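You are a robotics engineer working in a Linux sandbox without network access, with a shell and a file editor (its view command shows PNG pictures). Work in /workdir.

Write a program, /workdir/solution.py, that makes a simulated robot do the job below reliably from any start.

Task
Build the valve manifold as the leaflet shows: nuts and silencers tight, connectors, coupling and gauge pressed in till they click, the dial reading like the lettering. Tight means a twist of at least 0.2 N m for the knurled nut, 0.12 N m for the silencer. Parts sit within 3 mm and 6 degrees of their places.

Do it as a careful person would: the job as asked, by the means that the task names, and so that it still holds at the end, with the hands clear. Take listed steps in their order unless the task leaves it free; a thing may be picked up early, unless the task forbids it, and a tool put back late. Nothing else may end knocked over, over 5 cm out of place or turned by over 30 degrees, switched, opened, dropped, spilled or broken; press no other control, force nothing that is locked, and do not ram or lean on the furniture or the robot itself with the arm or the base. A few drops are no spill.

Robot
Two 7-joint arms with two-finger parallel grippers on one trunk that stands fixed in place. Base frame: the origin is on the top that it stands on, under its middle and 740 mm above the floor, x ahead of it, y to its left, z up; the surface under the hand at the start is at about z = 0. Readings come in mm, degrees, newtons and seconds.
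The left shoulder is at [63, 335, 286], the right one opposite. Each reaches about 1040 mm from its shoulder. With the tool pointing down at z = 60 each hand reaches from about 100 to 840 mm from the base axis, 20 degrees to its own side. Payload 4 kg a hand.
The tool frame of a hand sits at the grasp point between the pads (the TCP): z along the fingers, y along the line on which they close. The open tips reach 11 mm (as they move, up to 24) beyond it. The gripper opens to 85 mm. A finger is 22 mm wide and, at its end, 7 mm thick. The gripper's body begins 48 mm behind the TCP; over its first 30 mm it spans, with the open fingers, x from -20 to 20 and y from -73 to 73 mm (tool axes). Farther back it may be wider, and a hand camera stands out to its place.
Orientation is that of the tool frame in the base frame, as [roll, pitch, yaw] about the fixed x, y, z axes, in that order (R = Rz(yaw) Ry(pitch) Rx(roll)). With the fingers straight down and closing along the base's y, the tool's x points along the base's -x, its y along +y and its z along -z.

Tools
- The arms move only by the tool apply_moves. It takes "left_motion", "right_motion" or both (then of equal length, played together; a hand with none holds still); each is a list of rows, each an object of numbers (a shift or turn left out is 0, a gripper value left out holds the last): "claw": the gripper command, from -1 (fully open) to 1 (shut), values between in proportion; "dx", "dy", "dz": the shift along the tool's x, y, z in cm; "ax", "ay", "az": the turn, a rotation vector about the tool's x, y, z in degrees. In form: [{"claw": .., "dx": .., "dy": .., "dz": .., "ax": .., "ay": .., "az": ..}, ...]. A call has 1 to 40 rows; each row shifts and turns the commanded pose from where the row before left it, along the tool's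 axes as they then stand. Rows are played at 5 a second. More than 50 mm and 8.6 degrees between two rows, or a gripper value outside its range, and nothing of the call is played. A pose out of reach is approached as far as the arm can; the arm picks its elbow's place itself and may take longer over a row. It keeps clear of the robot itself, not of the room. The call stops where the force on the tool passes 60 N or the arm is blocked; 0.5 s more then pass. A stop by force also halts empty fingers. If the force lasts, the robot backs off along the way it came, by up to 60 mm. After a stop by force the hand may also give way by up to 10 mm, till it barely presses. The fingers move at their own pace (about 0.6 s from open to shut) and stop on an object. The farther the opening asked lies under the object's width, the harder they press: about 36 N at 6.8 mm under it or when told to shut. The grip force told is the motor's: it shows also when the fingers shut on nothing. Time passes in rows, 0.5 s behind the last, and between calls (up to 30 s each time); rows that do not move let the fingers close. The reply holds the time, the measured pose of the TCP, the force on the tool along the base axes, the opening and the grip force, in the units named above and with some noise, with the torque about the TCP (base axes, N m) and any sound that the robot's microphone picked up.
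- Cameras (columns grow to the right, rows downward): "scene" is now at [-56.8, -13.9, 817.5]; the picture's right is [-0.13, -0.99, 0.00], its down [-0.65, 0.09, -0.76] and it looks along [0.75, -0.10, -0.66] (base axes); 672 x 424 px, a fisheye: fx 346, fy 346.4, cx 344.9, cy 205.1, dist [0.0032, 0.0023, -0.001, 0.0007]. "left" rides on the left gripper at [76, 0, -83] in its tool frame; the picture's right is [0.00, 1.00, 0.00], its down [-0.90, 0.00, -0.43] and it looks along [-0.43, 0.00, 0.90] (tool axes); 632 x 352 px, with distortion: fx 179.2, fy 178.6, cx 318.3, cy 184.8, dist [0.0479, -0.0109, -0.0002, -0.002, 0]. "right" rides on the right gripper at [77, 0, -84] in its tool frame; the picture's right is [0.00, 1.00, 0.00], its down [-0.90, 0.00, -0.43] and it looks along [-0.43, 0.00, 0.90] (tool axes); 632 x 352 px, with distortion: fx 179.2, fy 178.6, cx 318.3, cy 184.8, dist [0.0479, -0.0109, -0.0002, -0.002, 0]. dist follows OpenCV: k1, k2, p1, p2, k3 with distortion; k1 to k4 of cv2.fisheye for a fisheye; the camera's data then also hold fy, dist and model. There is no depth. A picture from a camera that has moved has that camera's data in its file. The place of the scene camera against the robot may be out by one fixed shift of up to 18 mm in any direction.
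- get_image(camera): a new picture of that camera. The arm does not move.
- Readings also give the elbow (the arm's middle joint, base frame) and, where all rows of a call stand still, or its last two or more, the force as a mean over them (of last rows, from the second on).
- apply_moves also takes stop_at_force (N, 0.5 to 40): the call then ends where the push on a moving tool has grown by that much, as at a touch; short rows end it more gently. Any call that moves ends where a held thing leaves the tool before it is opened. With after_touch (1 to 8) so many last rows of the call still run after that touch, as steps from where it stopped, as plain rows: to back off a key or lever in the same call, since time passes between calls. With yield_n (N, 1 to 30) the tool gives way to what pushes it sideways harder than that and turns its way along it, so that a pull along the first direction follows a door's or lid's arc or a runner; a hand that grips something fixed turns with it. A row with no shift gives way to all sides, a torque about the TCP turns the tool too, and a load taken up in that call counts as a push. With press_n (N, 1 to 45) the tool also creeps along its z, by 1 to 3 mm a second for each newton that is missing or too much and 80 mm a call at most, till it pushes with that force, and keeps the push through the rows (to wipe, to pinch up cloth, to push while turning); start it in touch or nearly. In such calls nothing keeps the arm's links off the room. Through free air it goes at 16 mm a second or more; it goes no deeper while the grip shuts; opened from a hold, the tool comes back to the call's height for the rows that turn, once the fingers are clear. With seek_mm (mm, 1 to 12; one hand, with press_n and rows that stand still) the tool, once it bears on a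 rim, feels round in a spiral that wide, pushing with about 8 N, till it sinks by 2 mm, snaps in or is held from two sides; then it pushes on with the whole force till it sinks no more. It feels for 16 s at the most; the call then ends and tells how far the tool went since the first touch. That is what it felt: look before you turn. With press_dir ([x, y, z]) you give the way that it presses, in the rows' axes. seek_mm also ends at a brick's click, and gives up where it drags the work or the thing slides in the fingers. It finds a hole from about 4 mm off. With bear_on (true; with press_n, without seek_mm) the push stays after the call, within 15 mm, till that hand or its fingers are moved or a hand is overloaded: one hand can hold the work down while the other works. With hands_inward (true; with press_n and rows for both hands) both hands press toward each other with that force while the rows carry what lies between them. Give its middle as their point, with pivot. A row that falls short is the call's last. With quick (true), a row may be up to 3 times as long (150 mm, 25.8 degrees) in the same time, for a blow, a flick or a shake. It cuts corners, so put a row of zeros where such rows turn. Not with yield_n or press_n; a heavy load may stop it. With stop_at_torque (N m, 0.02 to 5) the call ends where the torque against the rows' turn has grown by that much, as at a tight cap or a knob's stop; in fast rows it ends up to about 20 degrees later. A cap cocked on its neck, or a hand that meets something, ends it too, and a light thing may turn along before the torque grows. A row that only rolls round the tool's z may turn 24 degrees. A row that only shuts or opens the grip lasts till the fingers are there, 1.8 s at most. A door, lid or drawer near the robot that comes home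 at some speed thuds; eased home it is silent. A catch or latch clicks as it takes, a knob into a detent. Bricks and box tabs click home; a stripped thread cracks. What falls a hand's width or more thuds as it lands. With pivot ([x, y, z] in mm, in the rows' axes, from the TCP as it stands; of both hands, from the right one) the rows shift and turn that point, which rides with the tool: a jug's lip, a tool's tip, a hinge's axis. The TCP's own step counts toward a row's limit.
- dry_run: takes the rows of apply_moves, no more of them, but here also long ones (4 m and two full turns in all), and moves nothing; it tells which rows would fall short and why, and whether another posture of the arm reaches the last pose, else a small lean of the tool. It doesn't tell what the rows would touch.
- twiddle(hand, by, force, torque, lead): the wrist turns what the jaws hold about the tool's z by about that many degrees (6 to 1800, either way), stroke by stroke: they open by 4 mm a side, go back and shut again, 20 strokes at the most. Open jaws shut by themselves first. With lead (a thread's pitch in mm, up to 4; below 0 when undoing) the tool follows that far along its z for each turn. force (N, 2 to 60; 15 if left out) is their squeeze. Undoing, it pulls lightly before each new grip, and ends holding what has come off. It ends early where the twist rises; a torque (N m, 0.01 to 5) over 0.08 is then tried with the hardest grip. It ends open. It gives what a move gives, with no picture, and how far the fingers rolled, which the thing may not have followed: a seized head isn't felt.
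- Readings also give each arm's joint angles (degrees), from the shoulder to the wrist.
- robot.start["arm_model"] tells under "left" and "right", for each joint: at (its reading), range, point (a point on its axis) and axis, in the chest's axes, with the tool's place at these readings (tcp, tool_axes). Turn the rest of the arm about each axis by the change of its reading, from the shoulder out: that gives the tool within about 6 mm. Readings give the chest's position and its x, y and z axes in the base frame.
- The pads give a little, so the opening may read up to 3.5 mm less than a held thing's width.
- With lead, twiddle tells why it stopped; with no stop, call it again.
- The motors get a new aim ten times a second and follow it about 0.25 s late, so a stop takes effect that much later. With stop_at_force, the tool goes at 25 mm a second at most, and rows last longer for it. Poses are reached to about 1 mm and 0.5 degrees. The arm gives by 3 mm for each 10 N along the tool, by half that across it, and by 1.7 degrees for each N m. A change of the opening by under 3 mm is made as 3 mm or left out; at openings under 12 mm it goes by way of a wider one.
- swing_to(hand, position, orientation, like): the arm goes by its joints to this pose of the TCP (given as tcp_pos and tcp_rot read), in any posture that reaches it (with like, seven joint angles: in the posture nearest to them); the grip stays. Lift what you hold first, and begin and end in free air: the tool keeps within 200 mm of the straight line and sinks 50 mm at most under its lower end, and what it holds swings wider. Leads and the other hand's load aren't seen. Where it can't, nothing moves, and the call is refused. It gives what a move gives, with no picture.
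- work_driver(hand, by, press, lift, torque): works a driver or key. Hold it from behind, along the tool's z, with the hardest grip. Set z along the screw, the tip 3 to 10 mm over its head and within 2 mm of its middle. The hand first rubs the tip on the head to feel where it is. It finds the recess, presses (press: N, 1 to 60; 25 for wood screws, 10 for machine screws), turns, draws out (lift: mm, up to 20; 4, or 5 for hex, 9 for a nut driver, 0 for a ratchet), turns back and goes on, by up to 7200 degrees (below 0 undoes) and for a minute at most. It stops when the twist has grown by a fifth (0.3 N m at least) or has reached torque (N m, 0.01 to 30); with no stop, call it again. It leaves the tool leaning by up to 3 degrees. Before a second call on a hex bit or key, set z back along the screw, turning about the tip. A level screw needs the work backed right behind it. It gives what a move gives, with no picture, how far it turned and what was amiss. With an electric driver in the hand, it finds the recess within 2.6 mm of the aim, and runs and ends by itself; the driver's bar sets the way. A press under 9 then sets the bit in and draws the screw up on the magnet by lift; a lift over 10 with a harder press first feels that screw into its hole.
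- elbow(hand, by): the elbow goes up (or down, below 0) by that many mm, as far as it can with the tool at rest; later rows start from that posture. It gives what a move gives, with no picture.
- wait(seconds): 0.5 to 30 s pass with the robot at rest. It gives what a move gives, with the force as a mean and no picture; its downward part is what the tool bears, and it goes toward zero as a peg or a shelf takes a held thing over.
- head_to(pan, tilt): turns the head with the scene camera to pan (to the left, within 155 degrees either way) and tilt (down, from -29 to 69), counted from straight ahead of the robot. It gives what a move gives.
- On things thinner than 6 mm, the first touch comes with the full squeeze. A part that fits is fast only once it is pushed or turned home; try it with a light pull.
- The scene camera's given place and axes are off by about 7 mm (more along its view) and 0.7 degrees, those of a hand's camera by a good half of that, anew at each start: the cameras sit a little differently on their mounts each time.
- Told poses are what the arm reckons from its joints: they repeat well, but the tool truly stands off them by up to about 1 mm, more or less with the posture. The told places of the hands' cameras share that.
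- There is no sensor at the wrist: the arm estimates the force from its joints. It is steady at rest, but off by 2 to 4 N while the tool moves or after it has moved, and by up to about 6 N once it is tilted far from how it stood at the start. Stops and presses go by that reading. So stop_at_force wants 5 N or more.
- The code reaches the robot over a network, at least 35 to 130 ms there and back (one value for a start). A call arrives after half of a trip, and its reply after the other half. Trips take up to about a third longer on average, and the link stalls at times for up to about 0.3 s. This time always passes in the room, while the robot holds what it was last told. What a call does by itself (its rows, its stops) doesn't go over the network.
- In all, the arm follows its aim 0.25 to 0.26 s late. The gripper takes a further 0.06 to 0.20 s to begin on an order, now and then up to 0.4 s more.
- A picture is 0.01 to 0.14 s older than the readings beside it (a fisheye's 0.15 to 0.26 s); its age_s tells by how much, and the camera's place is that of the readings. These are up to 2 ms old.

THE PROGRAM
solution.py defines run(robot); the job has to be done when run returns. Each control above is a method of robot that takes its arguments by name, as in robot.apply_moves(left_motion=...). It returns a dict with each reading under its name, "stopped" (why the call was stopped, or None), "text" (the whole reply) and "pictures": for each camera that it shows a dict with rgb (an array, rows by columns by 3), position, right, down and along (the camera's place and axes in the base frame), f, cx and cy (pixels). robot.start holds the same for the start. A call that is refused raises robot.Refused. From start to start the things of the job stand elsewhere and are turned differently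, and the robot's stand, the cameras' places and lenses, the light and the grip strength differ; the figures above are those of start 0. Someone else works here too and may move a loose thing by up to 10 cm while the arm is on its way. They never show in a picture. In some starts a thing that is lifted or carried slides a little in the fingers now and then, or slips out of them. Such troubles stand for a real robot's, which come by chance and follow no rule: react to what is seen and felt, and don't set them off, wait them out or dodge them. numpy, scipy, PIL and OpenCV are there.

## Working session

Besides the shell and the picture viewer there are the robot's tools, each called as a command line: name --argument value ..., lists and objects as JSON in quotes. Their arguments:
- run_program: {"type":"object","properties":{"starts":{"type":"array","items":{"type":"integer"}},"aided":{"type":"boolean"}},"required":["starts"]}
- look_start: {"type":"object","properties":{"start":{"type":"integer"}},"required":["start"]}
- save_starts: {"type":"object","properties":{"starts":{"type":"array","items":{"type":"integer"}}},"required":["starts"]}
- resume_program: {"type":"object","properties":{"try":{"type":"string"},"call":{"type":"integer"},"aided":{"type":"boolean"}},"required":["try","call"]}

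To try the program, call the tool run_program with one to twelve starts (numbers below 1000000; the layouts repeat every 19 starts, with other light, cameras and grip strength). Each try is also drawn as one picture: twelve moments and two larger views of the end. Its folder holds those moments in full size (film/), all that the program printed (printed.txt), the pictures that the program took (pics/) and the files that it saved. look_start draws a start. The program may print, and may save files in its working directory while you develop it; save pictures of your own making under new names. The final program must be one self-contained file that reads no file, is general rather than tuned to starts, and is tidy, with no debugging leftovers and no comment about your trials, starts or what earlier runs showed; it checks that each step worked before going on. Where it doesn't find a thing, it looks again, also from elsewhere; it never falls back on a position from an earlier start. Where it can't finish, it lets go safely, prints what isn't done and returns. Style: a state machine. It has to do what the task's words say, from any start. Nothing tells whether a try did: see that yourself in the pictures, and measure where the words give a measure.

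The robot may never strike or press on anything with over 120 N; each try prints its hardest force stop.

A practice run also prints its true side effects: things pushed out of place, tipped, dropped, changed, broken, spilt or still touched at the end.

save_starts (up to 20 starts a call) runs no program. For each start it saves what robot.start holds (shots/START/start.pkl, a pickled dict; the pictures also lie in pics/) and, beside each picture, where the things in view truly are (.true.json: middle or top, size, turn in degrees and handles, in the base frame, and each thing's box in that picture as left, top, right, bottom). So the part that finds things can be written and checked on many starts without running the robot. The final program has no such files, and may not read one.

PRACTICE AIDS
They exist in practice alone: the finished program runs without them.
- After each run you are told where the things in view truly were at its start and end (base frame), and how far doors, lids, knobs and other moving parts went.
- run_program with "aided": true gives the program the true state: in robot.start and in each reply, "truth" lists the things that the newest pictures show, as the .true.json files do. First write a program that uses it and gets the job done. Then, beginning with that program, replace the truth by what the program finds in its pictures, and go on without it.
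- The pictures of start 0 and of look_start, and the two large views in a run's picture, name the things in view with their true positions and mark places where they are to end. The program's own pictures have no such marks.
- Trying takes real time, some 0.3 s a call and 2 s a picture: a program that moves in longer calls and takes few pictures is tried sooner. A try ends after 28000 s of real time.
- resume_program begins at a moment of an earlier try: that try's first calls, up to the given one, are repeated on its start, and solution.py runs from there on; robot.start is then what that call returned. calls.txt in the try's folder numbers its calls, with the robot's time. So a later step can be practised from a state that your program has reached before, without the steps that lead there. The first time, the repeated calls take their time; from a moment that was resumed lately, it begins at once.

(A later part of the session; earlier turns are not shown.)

```bash
cd /workdir; cat src/a_geometry.py src/b_models.py
```

```text
import functools
import itertools
import math

import cv2
import numpy as np
from scipy.optimize import least_squares
from scipy.spatial import ConvexHull
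from scipy.spatial.transform import Rotation

# ---------------------------------------------------------------------------
# Poses: 4 x 4 matrices, millimetres and degrees
# ---------------------------------------------------------------------------

UP = np.array([0., 0., 1.])
HERE = np.eye(4)
ARMS = ('left', 'right')


def vec(*v):
    return np.array(v, float)


def unit(v):
    return v / (np.linalg.norm(v, axis=-1, keepdims=True) + 1e-12)


def pose(p=(0, 0, 0), R=None):
    T = np.eye(4)
    T[:3, 3] = p
    if R is not None:
        T[:3, :3] = R
    return T


def shift(x=0., y=0., z=0.):
    return pose((x, y, z))


def turn(axis, degrees):
    """Rotation about the axis 0, 1 or 2."""
    c, s = math.cos(math.radians(degrees)), math.sin(math.radians(degrees))
    i, j = (axis + 1) % 3, (axis + 2) % 3
    T = np.eye(4)
    T[i, i], T[i, j], T[j, i], T[j, j] = c, -s, s, c
    return T


def flat_pose(x, y, yaw, z=0.):
    return shift(x, y, z) @ turn(2, yaw)


def inverse(T):
    return pose(-T[:3, :3].T @ T[:3, 3], T[:3, :3].T)


def carry(T, points):
    return np.asarray(points, float) @ T[:3, :3].T + T[:3, 3]


def rotation(rotvec):
    return cv2.Rodrigues(np.radians(np.asarray(rotvec, float)))[0]


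def rotvec(R):
    return Rotation.from_matrix(R).as_rotvec(degrees=True)


def nudged(T, delta):
    """T shifted and turned in its own axes by the six numbers of delta."""
    return T @ pose(delta[:3], rotation(delta[3:]))


def offset(A, B):
    """The six numbers that nudge A into B."""
    D = inverse(A) @ B
    return np.r_[D[:3, 3], rotvec(D[:3, :3])]


def moved(T, by):
    return shift(*by) @ T


def heading(T):
    return math.degrees(math.atan2(T[1, 0], T[0, 0]))


def angle_between(a, b):
    return math.degrees(math.acos(float(np.clip(unit(a) @ unit(b), -1, 1))))


def tilt(T):
    return angle_between(T[:3, 2], UP)


def wrap(degrees):
    return (degrees + 180.) % 360. - 180.


def gap(A, B):
    """Distance and angle between two poses."""
    d = offset(A, B)
    return float(np.linalg.norm(d[:3])), float(np.linalg.norm(d[3:]))


def blend(A, B, t):
    R = A[:3, :3] @ rotation(t * rotvec(A[:3, :3].T @ B[:3, :3]))
    return pose(A[:3, 3] + t * (B[:3, 3] - A[:3, 3]), R)


def aligning(a, b):
    """The shortest rotation that takes direction a to direction b."""
    axis = np.cross(a, b)
    if np.linalg.norm(axis) < 1e-9:
        axis = np.cross(a, vec(1, 0, 0) if abs(a[0]) < .9 else vec(0, 1, 0))
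    return rotation(unit(axis) * angle_between(a, b))


# ---------------------------------------------------------------------------
# Shapes: unions of convex solids, with round marks on their faces
# ---------------------------------------------------------------------------

class Solid:
    """A convex solid lofted through rings of equally many points."""

    def __init__(self, rings, colour, frame=None):
        rings = np.array(rings, float)
        if frame is not None:
            rings = carry(frame, rings)
        self.colour, self.rings = colour, rings
        self.corners = rings.reshape(-1, 3)
        self.middle = self.corners.mean(0)
        self.radius = np.linalg.norm(self.corners - self.middle, axis=1).max()
        after = np.roll(rings, -1, 1)
        sides = unit(np.cross(after[:-1] - rings[:-1] + after[1:] - rings[1:], rings[1:] - rings[:-1]))
        top = unit(np.cross(rings[-1] - rings[-1].mean(0), after[-1] - rings[-1].mean(0)).sum(0))
        n = rings.shape[1]
        self.bands = np.concatenate([np.tile(-top, (1, n, 1)), sides, np.tile(top, (1, n, 1))])
        self.normals = np.concatenate([sides.reshape(-1, 3), [-top, top]])
        self.levels = (self.corners @ self.normals.T).max(0)

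    def edges(self):
        """Both ends of every edge and the normals of the two faces that meet in it."""
        rings, bands = self.rings, self.bands
        round_edges = rings, np.roll(rings, -1, 1), bands[:-1], bands[1:]
        long_edges = rings[:-1], rings[1:], np.roll(bands[1:-1], 1, 1), bands[1:-1]
        return [np.concatenate([a.reshape(-1, 3), b.reshape(-1, 3)]) for a, b in zip(round_edges, long_edges)]

    def surface(self, spacing):
        """Points spread over the faces, with their normals and areas."""
        rings = np.concatenate([self.rings[:1] * 0 + self.rings[0].mean(0), self.rings,
                                self.rings[:1] * 0 + self.rings[-1].mean(0)])
        after = np.roll(rings, -1, 1)
        samples = []
        for a, b, c, d, normal in zip(*(v.reshape(-1, 3) for v in (rings[:-1], after[:-1], rings[1:], after[1:],
                                                                   self.bands))):
            wide, long = np.linalg.norm([b - a, d - c], axis=1), np.linalg.norm(c + d - a - b) / 2
            rows = max(round(long / spacing), 1)
            for v in (np.arange(rows) + .5) / rows:
                width = wide[0] + v * (wide[1] - wide[0])
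                count = max(round(width / spacing), 1)
                u = (np.arange(count)[:, None] + .5) / count
                points = (1 - v) * (a + u * (b - a)) + v * (c + u * (d - c))
                samples.append(np.c_[points, np.tile(np.r_[normal, width * long / rows / count], (count, 1))])
        return thinned(np.concatenate(samples), spacing)

    def distance(self, points):
        """Signed distance; somewhat too small off the edges."""
        return (points @ self.normals.T - self.levels).max(-1)

    def entry(self, origin, rays):
        """Multiples of the rays at which they enter the solid (inf for a miss)."""
        slope = rays @ self.normals.T
        slope[np.abs(slope) < 1e-9] = 1e-9
        t = (self.levels - self.normals @ origin) / slope
        near = np.where(slope < 0, t, -np.inf).max(1)
        far = np.where(slope > 0, t, np.inf).min(1)
        return np.where((near < far) & (far > 0), near, np.inf)


def thinned(samples, spacing):
    """Merges surface samples that lie close together and face the same way."""
    cells = np.c_[np.floor(samples[:, :3] / spacing + .37), np.round(samples[:, 3:6] * 1.4)]
    _, group = np.unique(cells, axis=0, return_inverse=True)
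    area = samples[:, 6] + 1e-6
    sums = np.stack([np.bincount(group.ravel(), samples[:, k] * area) for k in range(6)], 1)
    total = np.bincount(group.ravel(), area)
    return np.c_[sums[:, :3] / total[:, None], unit(sums[:, 3:]), total]


def block(x, y, z, colour, corner=0., bevel=0., frame=None):
    """A box over the ranges x, y and z, with rounded upright edges and bevelled ends."""
    def ring(height, inset):
        r = max(corner - inset, .05) if corner else 0.
        points = []
        for k, (sx, sy) in enumerate(((1, 1), (-1, 1), (-1, -1), (1, -1))):
            cx, cy = x[sx > 0] - sx * (r + inset), y[sy > 0] - sy * (r + inset)
            for a in np.radians(90 * k + (np.linspace(0, 90, 4) if corner else vec(45))):
                points.append((cx + r * math.cos(a), cy + r * math.sin(a), height))
        return points
    steps = [(z[0], 0.), (z[1], 0.)]
    if bevel:
        steps = [(z[0], bevel), (z[0] + bevel, 0.), (z[1] - bevel, 0.), (z[1], bevel)]
    return Solid([ring(*step) for step in steps], colour, frame)


def turned(profile, colour, frame=None, sides=20):
    """A solid of revolution about z through (height, radius) pairs."""
    a = np.arange(sides) * 2 * np.pi / sides
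    grow = 2 / (1 + math.cos(math.pi / sides))
    return Solid([np.c_[grow * r * np.cos(a), grow * r * np.sin(a), np.full(sides, z)] for z, r in profile],
                 colour, frame)


def prism(outline, x, colour, frame=None):
    """The convex hull of points in the y-z plane, drawn out over the range x."""
    hull = cv2.convexHull(np.array(outline, np.float32))[:, 0]
    return Solid([np.c_[np.full(len(hull), end), hull] for end in x], colour, frame)


class Mark:
    """A hole or a spot: a disc about the z axis of a frame."""

    def __init__(self, frame, radius, colour):
        self.frame, self.radius, self.colour = frame, radius, colour

    def edges(self):
        a = np.arange(16) * np.pi / 8
        ring = carry(self.frame, np.c_[np.cos(a), np.sin(a), 0 * a] * self.radius * 1.02)
        normal = np.tile(self.frame[:3, 2], (16, 1))
        return [ring, np.roll(ring, -1, 0), normal, normal]


class Shape:
    """Solids and marks, with samples of their edges and surfaces."""

    def __init__(self, solids, marks=(), spacing=2.5):
        self.solids, self.marks = list(solids), list(marks)
        self.corners = np.concatenate([s.corners for s in self.solids])
        self.low, self.high = self.corners.min(0), self.corners.max(0)
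        self.middle = (self.low + self.high) / 2
        self.radius = np.linalg.norm(self.corners - self.middle, axis=1).max()
        samples = []
        for index, piece in enumerate(self.solids + self.marks):
            a, b, first, second = piece.edges()
            length = np.linalg.norm(b - a, axis=1)
            count = np.maximum(np.round(length / spacing), 1).astype(int)
            k = np.repeat(np.arange(len(a)), count)
            t = np.concatenate([(np.arange(c) + .5) / c for c in count])[:, None]
            weight = np.minimum(length / count / spacing, 1.)[k]
            samples.append(np.c_[a[k] + t * (b - a)[k], unit(b - a)[k], first[k], second[k], weight,
                                 np.full(len(k), index)])
        samples = np.concatenate(samples)
        samples = samples[samples[:, 12] > .2]
        self.points, self.tangents, self.first, self.second = np.split(samples[:, :12], 4, axis=1)
        self.weights, self.piece = samples[:, 12], samples[:, 13].astype(int)
        self.is_mark = self.piece >= len(self.solids)
        self.is_crease = (self.first * self.second).sum(1) < .5
        self.spacing = spacing

    def skin(self):
        """Points of the outer surface with their normals, areas and colours."""
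        samples = [solid.surface(1.4 * self.spacing) for solid in self.solids]
        colours = np.concatenate([[s.colour] * len(points) for s, points in zip(self.solids, samples)]).astype('U8')
        samples = np.concatenate(samples)
        outside = self.distance(samples[:, :3] + .6 * samples[:, 3:6]) > 0
        samples, colours = samples[outside], colours[outside]
        for mark in self.marks:
            local = carry(inverse(mark.frame), samples[:, :3])
            colours[(np.hypot(local[:, 0], local[:, 1]) < mark.radius) & (np.abs(local[:, 2]) < .5)] = mark.colour
        return samples[:, :3], samples[:, 3:6], samples[:, 6], colours

    def distance(self, points):
        return np.min([s.distance(points) for s in self.solids], axis=0)

    def entry(self, origin, rays):
        """Nearest entry of each ray and the index of the solid that it meets."""
        t = np.full((len(self.solids), len(rays)), np.inf)
        directions = unit(rays)
        for i, solid in enumerate(self.solids):
            to_middle = solid.middle - origin
            near = np.flatnonzero(to_middle @ to_middle - (directions @ to_middle) ** 2 < solid.radius ** 2)
            if len(near):
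                t[i, near] = solid.entry(origin, rays[near])
        return t.min(0), t.argmin(0)


def joined(bodies, spacing):
    """One shape made of several (shape, pose) bodies."""
    return Shape([Solid(s.rings, s.colour, T) for shape, T in bodies for s in shape.solids],
                 [Mark(T @ m.frame, m.radius, m.colour) for shape, T in bodies for m in shape.marks], spacing)


# ---------------------------------------------------------------------------
# The things of the job. Every frame has z up and its front toward -y.
# ---------------------------------------------------------------------------

PLATE_TOP, TRAY_TOP, STUD_TOP = 28., 22., 96.5
STUDS = (-58., 0., 58.)
COLUMNS = (-61., 0., 61.)
FORWARD = turn(0, 90)
FLIPPED = turn(0, 180)


def hole(x, y, z, diameter, colour='black'):
    return Mark(shift(x, y, z), diameter / 2, colour)


def rod(low, high, radius, colour, frame=None, sides=20):
    return turned([(low, radius), (high, radius)], colour, frame, sides)


PLATE = Shape([block((-130, 130), (-55, 55), (0, PLATE_TOP), 'metal', corner=1)]
              + [rod(PLATE_TOP, 86, 4.7, 'brass', shift(x, 22), 12) for x in STUDS]
              + [rod(86, STUD_TOP, 3.9, 'brass', shift(x, 22), 12) for x in STUDS]
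              + [rod(PLATE_TOP, 39.5, 2.2, 'metal', shift(x, 35), 8) for x in STUDS],
              [hole(x, 30, PLATE_TOP, 14) for x in (-110.7, 110.7)] + [hole(x, 9, PLATE_TOP, 4.8) for x in STUDS]
              + [hole(-105, -30, PLATE_TOP, 9.8), hole(105, -30, PLATE_TOP, 11.7)], spacing=3.5)
VALVE_TRAY = Shape([block((-90, 90), (-130, 130), (0, TRAY_TOP), 'tray', corner=1)], spacing=6)
FITTING_TRAY = Shape(VALVE_TRAY.solids, [hole(x, 33, TRAY_TOP, 13) for x in COLUMNS] + [hole(0, 97, TRAY_TOP, 11)],
                     spacing=6)

SEAL = Shape([block((-16, 16), (-21, 21), (0, 4), 'red', corner=3)],
             [Mark(side @ shift(0, y, 2), d / 2, 'none') for side in (shift(z=2), shift(z=2) @ FLIPPED)
              for y, d in ((0, 11.2), (-13, 6), (13, 6))], spacing=2)
BODY = Shape([block((-16, 16), (-21, 21), (0, 22), 'blue', corner=1),
              rod(22, 28.5, 2, 'metal', shift(0, 13), 8), rod(21, 31, 5, 'brass', shift(z=11.3) @ FORWARD, 12)],
             [hole(0, 0, 22, 12.4), Mark(FLIPPED, 6, 'black')], spacing=2)
COIL = Shape([block((-15, 15), (-18, 20), (0, 31.6), 'black', corner=3),
              block((-15, 15), (-50, -18), (0, 12), 'black', corner=1)],
             [hole(0, 0, 31.6, 10.6), hole(-6, -36, 12, 5), hole(6, -36, 12, 5)], spacing=2)
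NUT = Shape([rod(0, 13, 12.8, 'metal')], [hole(0, 0, 13, 9.7), Mark(FLIPPED, 4.8, 'black')], spacing=2)
CONNECTOR = Shape([block((-12, 12), (-12, 12), (0, 26), 'grey', corner=1.5, bevel=.8),
                   rod(12, 16, 5.5, 'black', shift(z=14) @ FORWARD, 12),
                   rod(16, 25.6, 7.4, 'black', shift(z=14) @ FORWARD, 12),
                   rod(26, 27, 3, 'brass', sides=12)]
                  + [rod(-9, 0, 2, 'brass', shift(x), 8) for x in (-6, 6)], spacing=2)
SILENCER = Shape([rod(0, 10.7, 11.3, 'brass'), turned([(10.7, 9.8), (35.6, 5.5)], 'bronze'), rod(-8, 0, 5, 'brass')],
                 spacing=2)
COUPLING = Shape([rod(0, 20, 9, 'black'), rod(20, 24, 8.4, 'blue'), rod(-13, 0, 4.6, 'metal', sides=12)],
                 [hole(0, 0, 24, 8)], spacing=2)
GAUGE = Shape([turned([(6.5, 19.3), (24, 20), (25.5, 19.3)], 'black', sides=28), rod(0, 6.5, 7, 'brass', sides=12),
               rod(-14, 0, 4, 'brass', sides=12)], [hole(0, 0, 25.5, 36, 'white')], spacing=2)

LEANING = shift(z=4) @ turn(0, 60)
LEAFLET = Shape([block((-210, 210), (0, 300), (-3, 0), 'paper', frame=LEANING),
                 block((-210, 210), (5, 190), (0, 3), 'paper')], spacing=20)
WALL = Shape([block((-1500, 1500), (0, 200), (0, 1500), 'wall')], spacing=500)
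```

```bash
cd /workdir; cat src/c_vision.py src/d_arms.py
```

```text
# ---------------------------------------------------------------------------
# Pictures and the fitting of shapes to their edges
# ---------------------------------------------------------------------------

MOUNT_ERROR = vec(5, 5, 6, .6, .6, .6)


class View:
    """One picture with its camera; mount holds the corrections of the cameras' told poses."""

    def __init__(self, camera, picture, mounts, tools, widths, limbs):
        self.camera, self.mounts, self.tools, self.widths, self.limbs = camera, mounts, tools, widths, limbs
        self.rgb = np.asarray(picture['rgb'])
        self.rows, self.columns = self.rgb.shape[:2]
        u, _, v = np.linalg.svd(np.c_[picture['right'], picture['down'], picture['along']])
        self.told = pose(picture['position'], u @ v)
        self.focal = vec(picture['f'], picture.get('fy', picture['f']))
        self.centre = vec(picture['cx'], picture['cy'])
        self.dist = np.zeros(5)
        self.dist[:len(picture.get('dist', []))] = picture.get('dist', [])
        self.fisheye = picture.get('model') == 'fisheye'
        self.cache = {}

    @property
    def pose(self):
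        return self.told @ self.mounts[self.camera]

    @property
    def eye(self):
        return self.pose[:3, 3]

    @property
    def tones(self):
        """The picture on a scale that keeps edges between dark faces."""
        if 'tones' not in self.cache:
            self.cache['tones'] = cv2.GaussianBlur(np.sqrt(self.rgb.astype(np.float32) + 8), (0, 0), .6)
        return self.cache['tones']

    def lens(self, Q):
        """Pixels of points given in the camera's own axes."""
        depth = np.maximum(Q[..., 2], 1e-3)
        x, y = Q[..., 0] / depth, Q[..., 1] / depth
        r2 = x * x + y * y
        if self.fisheye:
            r = np.sqrt(r2) + 1e-9
            a = np.arctan(r)
            s = a * np.polyval(np.r_[self.dist[3::-1], 1.], a * a) / r
            return np.stack([x * s, y * s], -1) * self.focal + self.centre
        k1, k2, p1, p2, k3 = self.dist
        r2 = np.minimum(r2, 4.5)
        s = 1 + r2 * (k1 + r2 * (k2 + r2 * k3))
        xy = [x * s + 2 * p1 * x * y + p2 * (r2 + 2 * x * x), y * s + p1 * (r2 + 2 * y * y) + 2 * p2 * x * y]
        return np.stack(xy, -1) * self.focal + self.centre

    def project(self, points):
        return self.lens(carry(inverse(self.pose), points))

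    def rays(self, pixels):
        K = np.array([[self.focal[0], 0, self.centre[0]], [0, self.focal[1], self.centre[1]], [0, 0, 1]])
        pixels = np.asarray(pixels, float).reshape(-1, 1, 2)
        if self.fisheye:
            xy = cv2.fisheye.undistortPoints(pixels, K, self.dist[:4])
        else:
            xy = cv2.undistortPoints(pixels, K, self.dist)
        return unit(np.c_[xy.reshape(-1, 2), np.ones(len(pixels))]) @ self.pose[:3, :3].T

    def on_level(self, pixels, z):
        rays = self.rays(pixels)
        return self.eye + rays * ((z - self.eye[2]) / np.minimum(rays[:, 2:], -1e-3))

    def within(self, pixels, margin=3):
        return ((pixels > margin) & (pixels < vec(self.columns, self.rows) - 1 - margin)).all(-1)

    def hands(self):
        """The two grippers as they stood for this picture."""
        return [(hand_shape(round(self.widths[arm])), self.tools[arm]) for arm in ARMS]


def sample(image, pixels):
    """Bilinear samples of an image at an array of pixels."""
    flat = np.asarray(pixels, np.float32).reshape(-1, 2)
    padded = np.resize(flat, ((len(flat) // 512 + 1) * 512, 2)) if len(flat) else np.zeros((512, 2), np.float32)
    values = cv2.remap(image, padded.reshape(-1, 512, 2), None, cv2.INTER_LINEAR, borderMode=cv2.BORDER_REPLICATE)
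    return values.reshape(len(padded), -1)[:len(flat)].reshape(np.shape(pixels)[:-1] + image.shape[2:])


def hidden(eye, points, bodies, slack=1.):
    """Which of the points lie behind one of the (shape, pose) bodies."""
    result = np.zeros(len(points), bool)
    if not len(points):
        return result
    reach = np.linalg.norm(points - eye, axis=1)
    directions = (points - eye) / reach[:, None]
    for shape, T in bodies:
        to_middle = carry(T, shape.middle) - eye
        along = np.clip(directions @ to_middle, 0, reach)
        near = np.linalg.norm(directions * along[:, None] - to_middle, axis=1) < shape.radius
        near = np.flatnonzero(near & ~result)
        if len(near):
            t, _ = shape.entry(carry(inverse(T), eye), directions[near] @ T[:3, :3])
            result[near] = (t > 0) & (t < reach[near] - slack)
    return result


def visible_edges(view, shape, T, others):
    """Indices of the shape's edge samples that the view shows, and which of them are outlines."""
    eye = carry(inverse(T), view.eye)
    to_eye = unit(eye - shape.points)
    first, second = (shape.first * to_eye).sum(1), (shape.second * to_eye).sum(1)
    outline = (first > 0) != (second > 0)
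    crease = shape.is_crease & (first > 0) & (second > 0)
    keep = np.where(shape.is_mark, first > .25, outline | crease)
    keep &= np.abs((shape.tangents * to_eye).sum(1)) < .95
    index = np.flatnonzero(keep)
    points = carry(T, shape.points[index])
    inside = view.within(view.project(points)) & (points[:, 2] > -1.5)
    index, points = index[inside], points[inside]
    lifted = points + (.25 * (shape.first + shape.second)[index]) @ T[:3, :3].T
    shown = ~hidden(view.eye, lifted, [(shape, T)] + list(others), .5)
    return index[shown], outline[index[shown]]


def find_edges(view, pixels, normals, reach):
    """Offsets along the normals to the likeliest edges of the picture, with their strengths."""
    steps = np.arange(-reach - 1.5, reach + 1.6, .5)
    along = normals[:, ::-1] * vec(1, -1)
    line = pixels[:, None] + steps[None, :, None] * normals[:, None]
    profile = sum(sample(view.tones, line + k * along[:, None]) for k in (-1, 0, 1)) / 3
    slope = np.linalg.norm(profile[:, 2:] - profile[:, :-2], axis=2)
    left, middle, right = slope[:, :-2], slope[:, 1:-1], slope[:, 2:]
    places = steps[2:-2]
    peak = (middle >= left) & (middle > right) & (middle > .22)
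    merit = np.where(peak, np.sqrt(middle) * np.exp(-.5 * (places / (.8 * reach)) ** 2), 0)
    rows, best = np.arange(len(pixels)), merit.argmax(1)
    a, b, c = left[rows, best], middle[rows, best], right[rows, best]
    fine = np.clip(.25 * (a - c) / np.minimum(a - 2 * b + c, -1e-6), -.3, .3)
    return places[best] + fine, np.where(merit[rows, best] > 0, b, 0.)


class Fit:
    """A shape whose pose is sought, in the room or (with a holder) in that hand's tool frame.

    sigma is the expected error of T: shifts along and turns about the axes of that frame.
    """

    def __init__(self, shape, T, sigma, holder=None):
        self.shape, self.pose, self.prior, self.holder = shape, T, T, holder
        self.sigma = np.asarray(sigma, float)
        self.match = self.seen = 0.

    def stiffness(self):
        axes = np.kron(np.eye(2), self.pose[:3, :3])
        return axes.T @ np.diag(self.sigma ** -2) @ axes

    def in_room(self, view):
        return view.tools[self.holder] @ self.pose if self.holder else self.pose


def edge_equations(view, fit, index, reach):
    """Residuals in pixels, weights, and derivatives by the shape's pose and by the camera's."""
    shape = fit.shape
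    M = inverse(view.pose) @ fit.in_room(view)
    P = shape.points[index]
    Q = carry(M, P)
    pixels = view.lens(Q)
    J = np.stack([(view.lens(Q + .01 * e) - pixels) / .01 for e in np.eye(3)], -1)
    tangents = np.einsum('nij,nj->ni', J, shape.tangents[index] @ M[:3, :3].T)
    normals = unit(tangents[:, ::-1] * vec(1, -1))
    residual, strength = find_edges(view, pixels, normals, reach)
    by_q = np.einsum('ni,nij->nj', normals, J)
    by_p = by_q @ M[:3, :3]
    by_shape = np.c_[by_p, np.radians(np.cross(P, by_p))]
    by_camera = -np.c_[by_q, np.radians(np.cross(Q, by_q))]
    length = shape.weights[index] * np.minimum(np.linalg.norm(tangents, axis=1), 1.5)
    return residual, length, np.minimum(strength, 1.), by_shape, by_camera


def refine(fits, views, others=(), reaches=(5, 3, 2, 1.5, 1.5), cameras=()):
    """Draws the shapes' edges onto those of the pictures; the mounts of the named cameras are corrected along."""
    size = 6 * (len(fits) + len(cameras))
    shown = {}
    for step, reach in enumerate(reaches):
        H, g = np.zeros((size, size)), np.zeros(size)
        for i, fit in enumerate(fits):
            matched = total = 0.
            for k, view in enumerate(views):
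                if step % 2 == 0:
                    rest = [(f.shape, f.in_room(view)) for f in fits if f is not fit]
                    rest += list(others) + view.hands()
                    shown[i, k] = visible_edges(view, fit.shape, fit.in_room(view), rest)
                index, outline = shown[i, k]
                if len(index) < 4:
                    continue
                r, length, strength, by_shape, by_camera = edge_equations(view, fit, index, reach)
                length = length * np.where(outline | fit.shape.is_mark[index], 1., .4)
                w = length * strength / (1 + (r / (.35 * reach)) ** 2) ** 2
                matched += (length * (strength > 0) * (np.abs(r) < 1.)).sum()
                total += length.sum()
                slots, J = np.arange(6 * i, 6 * i + 6), by_shape
                if view.camera in cameras:
                    first = 6 * (len(fits) + cameras.index(view.camera))
                    slots, J = np.r_[slots, first:first + 6], np.c_[by_shape, by_camera]
                H[np.ix_(slots, slots)] += J.T @ (J * w[:, None])
                g[slots] += J.T @ (w * r)
            fit.seen, fit.match = total, matched / max(total, 1e-6)
        pulls = [(offset(f.pose, f.prior), f.stiffness()) for f in fits]
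        pulls += [(offset(views[0].mounts[n], HERE), np.diag(MOUNT_ERROR ** -2)) for n in cameras]
        for i, (pull, stiffness) in enumerate(pulls):
            H[6 * i:6 * i + 6, 6 * i:6 * i + 6] += stiffness
            g[6 * i:6 * i + 6] += stiffness @ pull
        delta = np.linalg.solve(H, g)
        for i, fit in enumerate(fits):
            fit.pose = nudged(fit.pose, delta[6 * i:6 * i + 6])
        for i, name in enumerate(cameras, len(fits)):
            views[0].mounts[name] = nudged(views[0].mounts[name], delta[6 * i:6 * i + 6])
    return fits


def fit_mount(views, fit, sightings, others):
    """Corrects a hand camera's mount from pictures of one shape; sightings are its poses as each alone shows it."""
    camera, mounts, corners = views[0].camera, views[0].mounts, fit.shape.solids[0].corners
    pixels = [view.project(carry(T, corners)) for view, T in zip(views, sightings)]

    def errors(x):
        mounts[camera], fit.pose = nudged(HERE, x[:6] * MOUNT_ERROR), fit.prior @ flat_pose(*x[6:])
        misses = [view.project(carry(fit.pose, corners)) - seen for view, seen in zip(views, pixels)]
        return np.r_[np.ravel(misses) / 3, x[:6]]
    errors(least_squares(errors, np.zeros(9), loss='soft_l1').x)
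    refine([fit], views, others, (5, 4, 3, 3, 2, 2, 1.5, 1.5, 1.5), [camera])


# ---------------------------------------------------------------------------
# The robot's own build: gripper, joints, and the parts that stand still
# ---------------------------------------------------------------------------

UPPER_ARM, FOREARM, WRIST = 420.8, 314.4, 309.5
SHOULDERS = {'left': vec(60, 330, 286), 'right': vec(60, -330, 286)}
SENSES = {'left': vec(-1, 1, 1, 1, 1, 1, 1), 'right': vec(1, 1, -1, 1, -1, 1, -1)}
JOINT_LOW, JOINT_HIGH = vec(-175, -126, -175, 2, -175, -117, -175), vec(175, 126, 175, 145, 175, 117, 175)
CAMERA = vec(76, 0, -83)
PAD_HALF, PAD_LENGTH, FULL_OPENING = 11., 38., 85.
HALF_TURN = np.diag([-1., -1., 1.])


def tip_reach(width):
    """How far the fingertips stand beyond the TCP at this opening."""
    return 11 + .94 * (math.sqrt(57.15 ** 2 - (min(width, FULL_OPENING) / 2 - 4.9) ** 2) - 43.04)


def finger_solids(width):
    tip, y = tip_reach(width), width / 2
    solids = []
    for side in (np.eye(4), turn(2, 180)):
        knuckle = [(y, tip - 38), (y + 14, tip - 37), (y + 31, tip - 44), (y + 32, tip - 52),
                   (62 + y / 7, -64 - y / 2.3), (56 + y / 7, -72 - y / 2.3), (8, -86), (8, -72)]
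        solids += [block((-PAD_HALF, PAD_HALF), (y, y + 7), (tip - PAD_LENGTH, tip), 'hand', frame=side),
                   prism([(y + 7, tip - 5), (y + 13.5, tip - 9), (y + 13.5, tip - 40), (y + 7, tip - 40)],
                         (-10, 10), 'hand', side),
                   prism(knuckle, (-15, 15), 'hand', side)]
    return solids + [prism([(-20, -48), (20, -48), (40, -80), (-40, -80)], (-20, 20), 'hand')]


@functools.lru_cache(maxsize=None)
def hand_shape(width):
    return Shape(finger_solids(width), spacing=4)


@functools.lru_cache(maxsize=None)
def finger_points(width):
    """Points over the fingers, their links and the palm."""
    shape = hand_shape(width)
    return np.concatenate([shape.corners, shape.points, shape.skin[0]])


def balls(radius, *centres):
    return [(*centre, radius) for centre in centres]


HAND_BALLS = np.array(
    balls(22, *[(0, y, -82) for y in (-22, 0, 22)])
    + balls(41, *[(0, 0, z) for z in range(-118, -260, -22)])
    + balls(13, *[(-45, y, z) for y in (-8, 8) for z in (-91, -109)])
    + balls(13, *[(x, y, z) for x, z in ((72, -91), (88, -98), (80, -106), (64, -102)) for y in (-6, 6)])
    + balls(10, (52, 0, -110), (42, 0, -116))
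    + balls(21, *[(x, y, -151) for x in (46, 68) for y in (-25, 0, 25)])
    + balls(50, (0, 0, -280)) + balls(66, (0, 0, -WRIST)), float)


@functools.lru_cache(maxsize=None)
def finger_balls(width):
    """A few balls that hold the fingers, for paths through free air."""
    tip, y = tip_reach(width), width / 2
    return np.array([ball for s in (-1, 1) for ball in
                     balls(14, (0, s * (y + 6), tip - 9), (0, s * (y + 6), tip - 27))
                     + balls(21, (0, s * (y + 16), tip - 49), (0, s * 50, -76))] + balls(26, (0, 0, -68)), float)


TRUNK = Shape([rod(0, 25, 52, 'robot'), block((-40, 76), (-27, 27), (60, 108), 'robot'), rod(0, 100, 36, 'robot'),
               Solid([[(x + dx, y, z) for x, y in ((25, 25), (-25, 25), (-25, -25), (25, -25))]
                      for dx, z in ((-15, 100), (-85, 850))], 'robot')]
              + [rod(0, 340, 52, 'robot', shift(*SHOULDERS[arm][:2]), 12) for arm in ARMS], spacing=20)


def joint_turn(axis, degrees):
    return turn(axis, degrees)[:3, :3]


def forward(arm, joints):
    """Elbow, wrist and tool pose at these joint angles."""
    a = SENSES[arm] * joints
    R = joint_turn(2, a[0]) @ joint_turn(1, a[1])
    elbow = SHOULDERS[arm] + UPPER_ARM * R[:, 2]
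    R = R @ joint_turn(2, a[2]) @ joint_turn(1, a[3])
    wrist = elbow + FOREARM * R[:, 2]
    R = R @ joint_turn(2, a[4]) @ joint_turn(1, a[5]) @ joint_turn(2, a[6]) @ HALF_TURN
    return elbow, wrist, pose(wrist + WRIST * R[:, 2], R)


def stretch(arm, T):
    """Distance from the shoulder to the wrist."""
    return float(np.linalg.norm(T[:3, 3] - WRIST * T[:3, 2] - SHOULDERS[arm]))


def joints_for(arm, T, swivel=0., slack=1.5):
    """Joint angles for a tool pose with the elbow up and swivelled sideways, or None."""
    reach = T[:3, 3] - WRIST * T[:3, 2] - SHOULDERS[arm]
    length = math.sqrt(reach @ reach)
    if not 200 < length < UPPER_ARM + FOREARM - 8 or math.hypot(*reach[:2]) < 80:
        return None
    line = reach / length
    along = (UPPER_ARM ** 2 - FOREARM ** 2 + length ** 2) / (2 * length)
    upward = unit(UP - line[2] * line)
    sideways = unit(vec(-line[1], line[0], 0))
    elbow = along * line + math.sqrt(UPPER_ARM ** 2 - along ** 2) * (
        math.cos(math.radians(swivel)) * upward + math.sin(math.radians(swivel)) * sideways)
    sign = 1. if elbow[:2] @ line[:2] >= 0 else -1.
    a = np.zeros(7)
    a[0] = math.degrees(math.atan2(sign * elbow[1], sign * elbow[0]))
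    a[1] = sign * math.degrees(math.acos(min(elbow[2] / UPPER_ARM, 1.)))
    R = joint_turn(2, a[0]) @ joint_turn(1, a[1])
    x, y, z = (reach - elbow) @ R / FOREARM
    a[2], a[3] = math.degrees(math.atan2(y, x)), math.degrees(math.acos(min(z, 1.)))
    M = (R @ joint_turn(2, a[2]) @ joint_turn(1, a[3])).T @ T[:3, :3] @ HALF_TURN
    a[4:] = np.degrees([math.atan2(M[1, 2], M[0, 2]), math.acos(min(M[2, 2], 1.)), math.atan2(M[2, 1], -M[2, 0])])
    if abs(a[4]) > 110:
        a[4:] = wrap(a[4] + 180), -a[5], wrap(a[6] + 180)
    joints = SENSES[arm] * a
    return joints if (joints > JOINT_LOW + slack).all() and (joints < JOINT_HIGH - slack).all() else None


def link_balls(arm, joints):
    """Balls that hold the upper arm and the forearm."""
    elbow, wrist, _ = forward(arm, joints)
    upper = SHOULDERS[arm] + np.linspace(.35, 1, 6)[:, None] * (elbow - SHOULDERS[arm])
    lower = elbow + np.linspace(.15, .85, 5)[:, None] * (wrist - elbow)
    return np.r_[np.c_[upper, np.full(6, 64.)], np.c_[lower, np.full(5, 56.)]]


def hand_balls(T, width=None):
    """Balls that hold a hand at this pose; with an opening, its fingers too."""
    local = HAND_BALLS if width is None else np.r_[HAND_BALLS, finger_balls(round(width))]
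    return np.c_[carry(T, local[:, :3]), local[:, 3]]
```

```bash
cd /workdir; cat src/e_rig.py src/f_search.py src/g_plan.py
```

```text
# ---------------------------------------------------------------------------
# The link to the robot
# ---------------------------------------------------------------------------

STILL = {'dz': 0.}


def claw(width):
    return float(np.clip(1 - 2 * width / FULL_OPENING, -1, 1))


def row(delta):
    """A row of apply_moves from a shift in millimetres and a rotation vector."""
    return dict(zip(('dx', 'dy', 'dz', 'ax', 'ay', 'az'), map(float, np.r_[delta[:3] / 10, delta[3:]])))


class Rig:
    """Keeps the newest readings and the commanded tool poses."""

    def __init__(self, robot):
        self.robot, self.readings = robot, dict(robot.start)
        self.mounts = {camera: np.eye(4) for camera in ARMS + ('scene',)}
        self.aims = {arm: self.tool(arm) for arm in ARMS}

    def call(self, control, **arguments):
        reply = getattr(self.robot, control)(**arguments)
        self.readings.update(reply)
        return reply

    def tool(self, arm):
        angles = self.readings[arm + '_tcp_rot']
        return pose(self.readings[arm + '_tcp_pos'], Rotation.from_euler('xyz', angles, degrees=True).as_matrix())

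    def joints(self, arm):
        return np.array(self.readings[arm + '_joint angles'], float)

    def width(self, arm):
        return float(self.readings[arm + '_gripper_width'])

    def force(self, arm):
        return np.array(self.readings[arm + '_wrist_force'], float)

    def limbs(self, arm, fingers=True):
        """Balls that hold an arm with its hand."""
        return np.r_[link_balls(arm, self.joints(arm)), hand_balls(self.tool(arm), self.width(arm) if fingers else None)]

    def look(self, camera):
        picture = self.call('get_image', camera=camera)['pictures'][camera]
        limbs = [link_balls(arm, self.joints(arm)) if arm == camera else self.limbs(arm, False) for arm in ARMS]
        return View(camera, picture, self.mounts, {arm: self.tool(arm) for arm in ARMS},
                    {arm: self.width(arm) for arm in ARMS}, np.concatenate(limbs))

    def play(self, arm, rows, **guards):
        return self.call('apply_moves', **{arm + '_motion': rows}, **guards)

    def rows_to(self, arm, goal, step):
        start = self.aims[arm]
        distance, angle = gap(start, goal)
        count = max(math.ceil(distance / step), math.ceil(angle / 8), 1)
        stations = [blend(start, goal, k / count) for k in range(count + 1)]
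        return [row(offset(a, b)) for a, b in zip(stations, stations[1:])]

    def move(self, arm, goal, step=45., settle=False, **guards):
        """A straight move; tells whether it ran to its end."""
        rows = self.rows_to(arm, goal, step) + [STILL] * settle
        for first in range(0, len(rows), 40):
            if self.play(arm, rows[first:first + 40], **guards)['stopped']:
                self.aims[arm] = self.tool(arm)
                return False
        self.aims[arm] = goal
        return True

    def swing(self, arm, goal, joints):
        angles = Rotation.from_matrix(goal[:3, :3]).as_euler('xyz', degrees=True)
        reply = self.call('swing_to', hand=arm, position=goal[:3, 3].tolist(), orientation=angles.tolist(),
                          like=joints.tolist())
        self.aims[arm] = self.tool(arm) if reply['stopped'] else goal
        return not reply['stopped']

    def grip(self, arm, width):
        self.play(arm, [{'claw': claw(width)}])
        return self.width(arm)


# ---------------------------------------------------------------------------
# Finding shapes by their colours
# ---------------------------------------------------------------------------

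# Mean and spread of warmth, greenness and brightness (logarithms), counted from those of the table's wood.
PALETTE = {'wood': ((0, 0, -.1), (.07, .025, .33)), 'tray': ((-.41, 0, -.35), (.08, .022, .35)),
           'metal': ((-.39, -.045, .1), (.09, .025, .4)), 'white': ((-.37, -.04, .2), (.09, .025, .4)),
           'grey': ((-.4, -.03, -.45), (.08, .03, .5)), 'black': ((-.37, -.03, -1.6), (.13, .05, .45)),
           'blue': ((-1.2, 0, -.9), (.18, .16, .55)), 'red': ((.68, -.28, -.3), (.2, .07, .45)),
           'brass': ((.35, .11, -.5), (.22, .055, .5)), 'bronze': ((.5, .11, -.8), (.17, .045, .42)),
           'paper': ((-.32, -.03, .15), (.08, .025, .3))}
ANYTHING = -1.


def shades(view):
    """Warmth, greenness and brightness of every pixel against the table in the same picture."""
    if 'shades' not in view.cache:
        L = np.log(cv2.GaussianBlur(view.rgb.astype(np.float32), (0, 0), .6) + 6)
        F = np.stack([L[..., 0] - L[..., 2], L[..., 1] - (L[..., 0] + L[..., 2]) / 2, L.mean(2)], -1)
        y, x = np.mgrid[:view.rows:6, :view.columns:6].reshape(2, -1)
        ground, some = view.on_level(np.c_[x, y], 0), F[y, x]
        likely = (ground[:, 0] > 0) & (np.hypot(*ground[:, :2].T) < 850) & (some[:, 1] > -.08) & (some[:, 2] > 3.8)
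        some = some[likely] if likely.sum() > 100 else some
        F -= np.median(some[np.abs(some[:, 0] - np.percentile(some[:, 0], 85, method='lower')) < .1], axis=0)
        F[..., 0] = np.clip(F[..., 0], -1.25, .9)
        view.cache['shades'] = F
    return view.cache['shades']


def likelihood(features, colour):
    mean, spread = np.array(PALETTE[colour], np.float32)
    return -np.log(spread.prod() * 40) - 3.5 * np.log1p((((features - mean) / spread) ** 2).sum(-1) / 4)


def ball_entry(origin, rays, centres, radii):
    along = rays @ (centres - origin).T
    inside = radii ** 2 - ((centres - origin) ** 2).sum(1) + along ** 2
    return np.where((inside > 0) & (along > 0), along - np.sqrt(np.abs(inside)), np.inf).min(1)


class Backdrop:
    """What a part of a picture would show of the known bodies alone, and how the picture differs from that."""

    def __init__(self, view, bodies, around=None, table='wood', telling=()):
        self.view, self.telling, self.maps = view, telling, {}
        low, high = vec(0, 0), vec(view.columns, view.rows)
        if around is not None:
            pixels = view.project(around)
            low, high = np.clip(pixels.min(0) - 4, 0, high - 8), np.clip(pixels.max(0) + 4, 8, high)
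        self.corner = low.astype(int)
        (x0, y0), (x1, y1) = self.corner, np.maximum(high, low + 8).astype(int)
        self.features = shades(view)[y0:y1, x0:x1]
        y, x = np.mgrid[y0:y1:2, x0:x1:2]
        rays = view.rays(np.c_[x.ravel(), y.ravel()] + .5)
        depth = np.where(rays[:, 2] < -.05, -view.eye[2] / np.minimum(rays[:, 2], -.05), 5000.)
        colours = np.full(len(rays), table, 'U8')
        for shape, T in list(bodies) + view.hands() + [(TRUNK, np.eye(4))]:
            t, index = shape.entry(carry(inverse(T), view.eye), rays @ T[:3, :3])
            nearer = (t > 0) & (t < depth)
            depth[nearer], colours[nearer] = t[nearer], np.array([s.colour for s in shape.solids])[index[nearer]]
        t = ball_entry(view.eye, rays, view.limbs[:, :3], view.limbs[:, 3])
        colours[t < depth], depth = 'robot', np.minimum(t, depth)

        def enlarged(values):
            return cv2.resize(values.reshape(x.shape).astype(np.float32), None, fx=2, fy=2,
                              interpolation=cv2.INTER_NEAREST)[:y1 - y0, :x1 - x0]
        self.depth = cv2.erode(enlarged(depth), np.ones((3, 3)))
        self.expected = np.full(self.depth.shape, ANYTHING - 2, np.float32)
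        for colour in np.unique(colours):
            fit = likelihood(self.features, colour) if colour in PALETTE else ANYTHING
            there = cv2.dilate(enlarged(colours == colour), np.ones((3, 3))) > 0
            self.expected = np.where(there, np.maximum(self.expected, fit), self.expected)

    def evidence(self, colour, points):
        """How much better the picture fits this colour at the points than it fits the known bodies."""
        if colour not in self.maps:
            fit = likelihood(self.features, colour) if colour in PALETTE else self.expected
            self.maps[colour] = np.clip(fit - self.expected, -3, 3).astype(np.float32)
            self.maps[colour] *= 4 if colour in self.telling else 1
        local = carry(inverse(self.view.pose), points)
        pixels = self.view.lens(local)
        shown = self.view.within(pixels, 1) & (local[..., 2] > 10)
        shown &= np.linalg.norm(local, axis=-1) < sample(self.depth, pixels - self.corner) + 6
        return np.where(shown, sample(self.maps[colour], pixels - self.corner), np.float32(0))


def facing_skin(view, shape, T):
    """The shape's skin points that face the camera, with their sizes in pixels and their colours."""
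    points, normals, areas, colours = shape.skin
    to_eye = carry(inverse(T), view.eye) - points
    distance = np.linalg.norm(to_eye, axis=1)
    sizes = areas * (to_eye * normals).sum(1) * view.focal[0] ** 2 / distance ** 3
    index = np.flatnonzero(sizes > 0)
    index = index[~hidden(view.eye, carry(T, points[index] + .7 * normals[index]), [(shape, T)])]
    return carry(T, points[index]), sizes[index], colours[index]


def support(backdrops, shape, T):
    """Evidence for the shape at this pose, summed over its pixels."""
    total = 0.
    for backdrop in backdrops:
        points, sizes, colours = facing_skin(backdrop.view, shape, T)
        for colour in np.unique(colours):
            total += backdrop.evidence(colour, points[colours == colour]) @ sizes[colours == colour]
    return total


def scan(backdrops, shape, poses, half, step):
    """Slides each pose over a level grid of this half width; gives (evidence, pose) at its best place, best first."""
    n = np.maximum(np.round(np.ones(2) * half / step), 1).astype(int)
    centre = poses[0][:3, 3] * (1, 1, 0)
    margin = math.ceil(max(np.abs(carry(T, shape.corners) - centre)[:, :2].max() for T in poses) / step) + 1
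    grid = np.stack(np.meshgrid(*(np.arange(-k - margin, k + margin + 1) for k in n), [0], indexing='ij'), -1)
    grid = centre + step * grid[:, :, 0]
    totals = np.zeros((len(poses), *(2 * n + 1)), np.float32)
    for backdrop in backdrops:
        layers = {}
        for total, T in zip(totals, poses):
            points, sizes, colours = facing_skin(backdrop.view, shape, T)
            cells = np.round((points - centre) / step).astype(int) + (margin, margin, 0)
            for (i, j, level), size, colour in zip(cells.tolist(), sizes.tolist(), colours.tolist()):
                if (colour, level) not in layers:
                    layers[colour, level] = backdrop.evidence(colour, grid + (0, 0, level * step))
                total += size * layers[colour, level][i:i + total.shape[0], j:j + total.shape[1]]
    best = [np.unravel_index(total.argmax(), total.shape) for total in totals]
    found = [(float(total[k]), moved(T, (*(step * (k - n)), 0))) for total, k, T in zip(totals, best, poses)]
    return sorted(found, key=lambda item: -item[0])


# ---------------------------------------------------------------------------
# Free space: postures, views and ways through the air
# ---------------------------------------------------------------------------

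SAFE_LEVEL = 122.
VIEW_LEANS = ((0, 10), (0, 25), (15, 20), (30, 15), (-20, 10), (-35, 5), (-45, 0))


def down(yaw=0., pitch=0.):
    """The fingers pointing down, leaning toward the yaw by the pitch; the camera is on the other side."""
    return turn(2, yaw) @ turn(1, 180 - pitch)


def as_balls(points, radius=0.):
    return np.c_[points, np.full(len(points), radius)]


def travel(a, b):
    return float(np.abs(a - b).max())


class Space:
    """What one arm has to keep clear of."""

    def __init__(self, arm, bodies, other_arm, joints, refused=()):
        self.arm, self.joints, self.refused = arm, joints, refused
        self.bodies = list(bodies) + [(TRUNK, HERE)]
        self.frames = [inverse(T) for _, T in self.bodies]
        self.middles = np.array([carry(T, shape.middle) for shape, T in self.bodies])
        self.radii = np.array([shape.radius for shape, _ in self.bodies])
        self.other_arm = other_arm

    def clearance(self, balls, limit):
        """Least distance from the balls to the table and the bodies, up to the limit."""
        centres, radii = balls[:, :3], balls[:, 3]
        least = min(limit, (centres[:, 2] - radii).min())
        boxed = np.clip(self.middles, centres.min(0), centres.max(0))
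        for i in np.flatnonzero(np.linalg.norm(boxed - self.middles, axis=1) < self.radii + radii.max() + limit):
            shape, local = self.bodies[i][0], carry(self.frames[i], centres)
            near = np.maximum(shape.low - local, local - shape.high).max(1) - radii < least
            if near.any():
                least = min(least, (shape.distance(local[near]) - radii[near]).min())
        return least

    def arm_clearance(self, joints, load=None, limit=60.):
        """Clearance of links and hand, and of the balls of a load (tool frame), along a list of postures."""
        balls = []
        for q in joints:
            T = forward(self.arm, q)[2]
            balls += [link_balls(self.arm, q)[2:], hand_balls(T)]
            if load is not None:
                balls.append(np.c_[carry(T, load[:, :3]), load[:, 3]])
        balls = np.concatenate(balls)
        apart = np.linalg.norm(balls[:, None, :3] - self.other_arm[:, :3], axis=2) - balls[:, 3:] - self.other_arm[:, 3]
        return min(self.clearance(balls, limit), apart.min() - 15)

    def postures(self, poses, margin=8., load=None):
        """Joint angles for tool poses that follow one another, or None."""
        if any(arm == self.arm and (np.array(gap(T, P)) < (12, 8)).all() for arm, P in self.refused for T in poses):
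            return None
        for swivel in (0, 25, -25, 50, -50):
            joints = [joints_for(self.arm, T, swivel, 4.) for T in poses]
            if any(q is None for q in joints) or max(travel(q, joints[0]) for q in joints) > 100:
                continue
            if self.arm_clearance(joints, load, margin) >= margin:
                return joints
        return None

    def fingers_clear(self, T, width, margin, lifts=(0.,)):
        """Whether the fingers keep the margin at their sides, and stay above what lies under them."""
        points = carry(T, finger_points(round(width))) + (0, 0, margin)
        return all(self.clearance(as_balls(points + lift * way_out(T)), margin) >= margin for lift in lifts)

    def viewpoint(self, target, distance, load, margin, unlike=(), obliquity=10.):
        """A tool pose, with its joints, whose camera sees the target: near the present one, unlike some others."""
        options = []
        for yaw, (pitch, slant) in itertools.product(range(0, 360, 30), VIEW_LEANS):
            T = down(yaw, pitch)
            eye = target - distance * (T @ turn(1, -slant))[:3, 2]
            T = moved(T, eye - T[:3, :3] @ CAMERA)
            joints = joints_for(self.arm, T)
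            if joints is not None:
                cost = travel(joints, self.joints) + 2 * abs(pitch) + 4 * abs(abs(pitch + slant) - obliquity)
                cost += sum(max(0., 130 - gap(T, P)[1]) ** 2 / 25 for P in unlike)
                options.append((cost, len(options), T, eye))
        for _, _, T, eye in sorted(options):
            joints = self.postures([T], margin, load)
            if joints and not hidden(eye, target[None], self.bodies, 110.)[0]:
                return T, joints[0]
        return None

    def route(self, goal, load, margin):
        """Postures between which the joints can turn evenly, from the present one to the goal; or None."""
        start = self.joints
        margin = min(self.arm_clearance([start, goal], load, margin), margin) - 2

        @functools.lru_cache(maxsize=None)
        def free(a, b):
            steps = np.linspace(a, b, 2 + int(travel(vec(*a), vec(*b)) / 2.5))
            return self.arm_clearance(steps, load, margin) >= margin

        def raised(joints, by):
            return joints_for(self.arm, moved(forward(self.arm, joints)[2], (0, 0, by)))

        def detours():
            yield []
            middle = (start + goal) / 2
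            for by in (50, 110, 190):
                yield from ([raised(middle, by)], [raised(start, by)], [raised(goal, by)],
                            [raised(start, by), raised(goal, by)])
            for reach, height in itertools.product((400, 300), (330, 420, 250)):
                drawn_in = [self.drawn_in(q, reach, height) for q in (start, middle, goal)]
                yield from (drawn_in[1:2], drawn_in[::2], [raised(start, 80)] + drawn_in[::2] + [raised(goal, 80)])

        for stations in detours():
            if all(q is not None for q in stations):
                path = [tuple(q) for q in [start] + stations + [goal]]
                if all(free(a, b) for a, b in zip(path, path[1:])):
                    return stations + [goal]
        return None

    def drawn_in(self, joints, reach, height):
        """The hand pointing down near its shoulder, in the direction in which the wrist lies at these joints."""
        x, y, _ = forward(self.arm, joints)[1] - SHOULDERS[self.arm]
        near = self.outward(math.degrees(math.atan2(y, x)), reach, height)
        return None if near is None else np.r_[near[:6], joints[6]]

    def outward(self, azimuth, reach, height):
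        place = SHOULDERS[self.arm] * (1, 1, 0) + carry(turn(2, azimuth), (reach, 0, height))
        return joints_for(self.arm, moved(down(azimuth + 180), place))


def way_out(T):
    """The direction nearest to straight up that runs along the pads."""
    return unit(UP - T[2, 1] * T[:3, 1])
```

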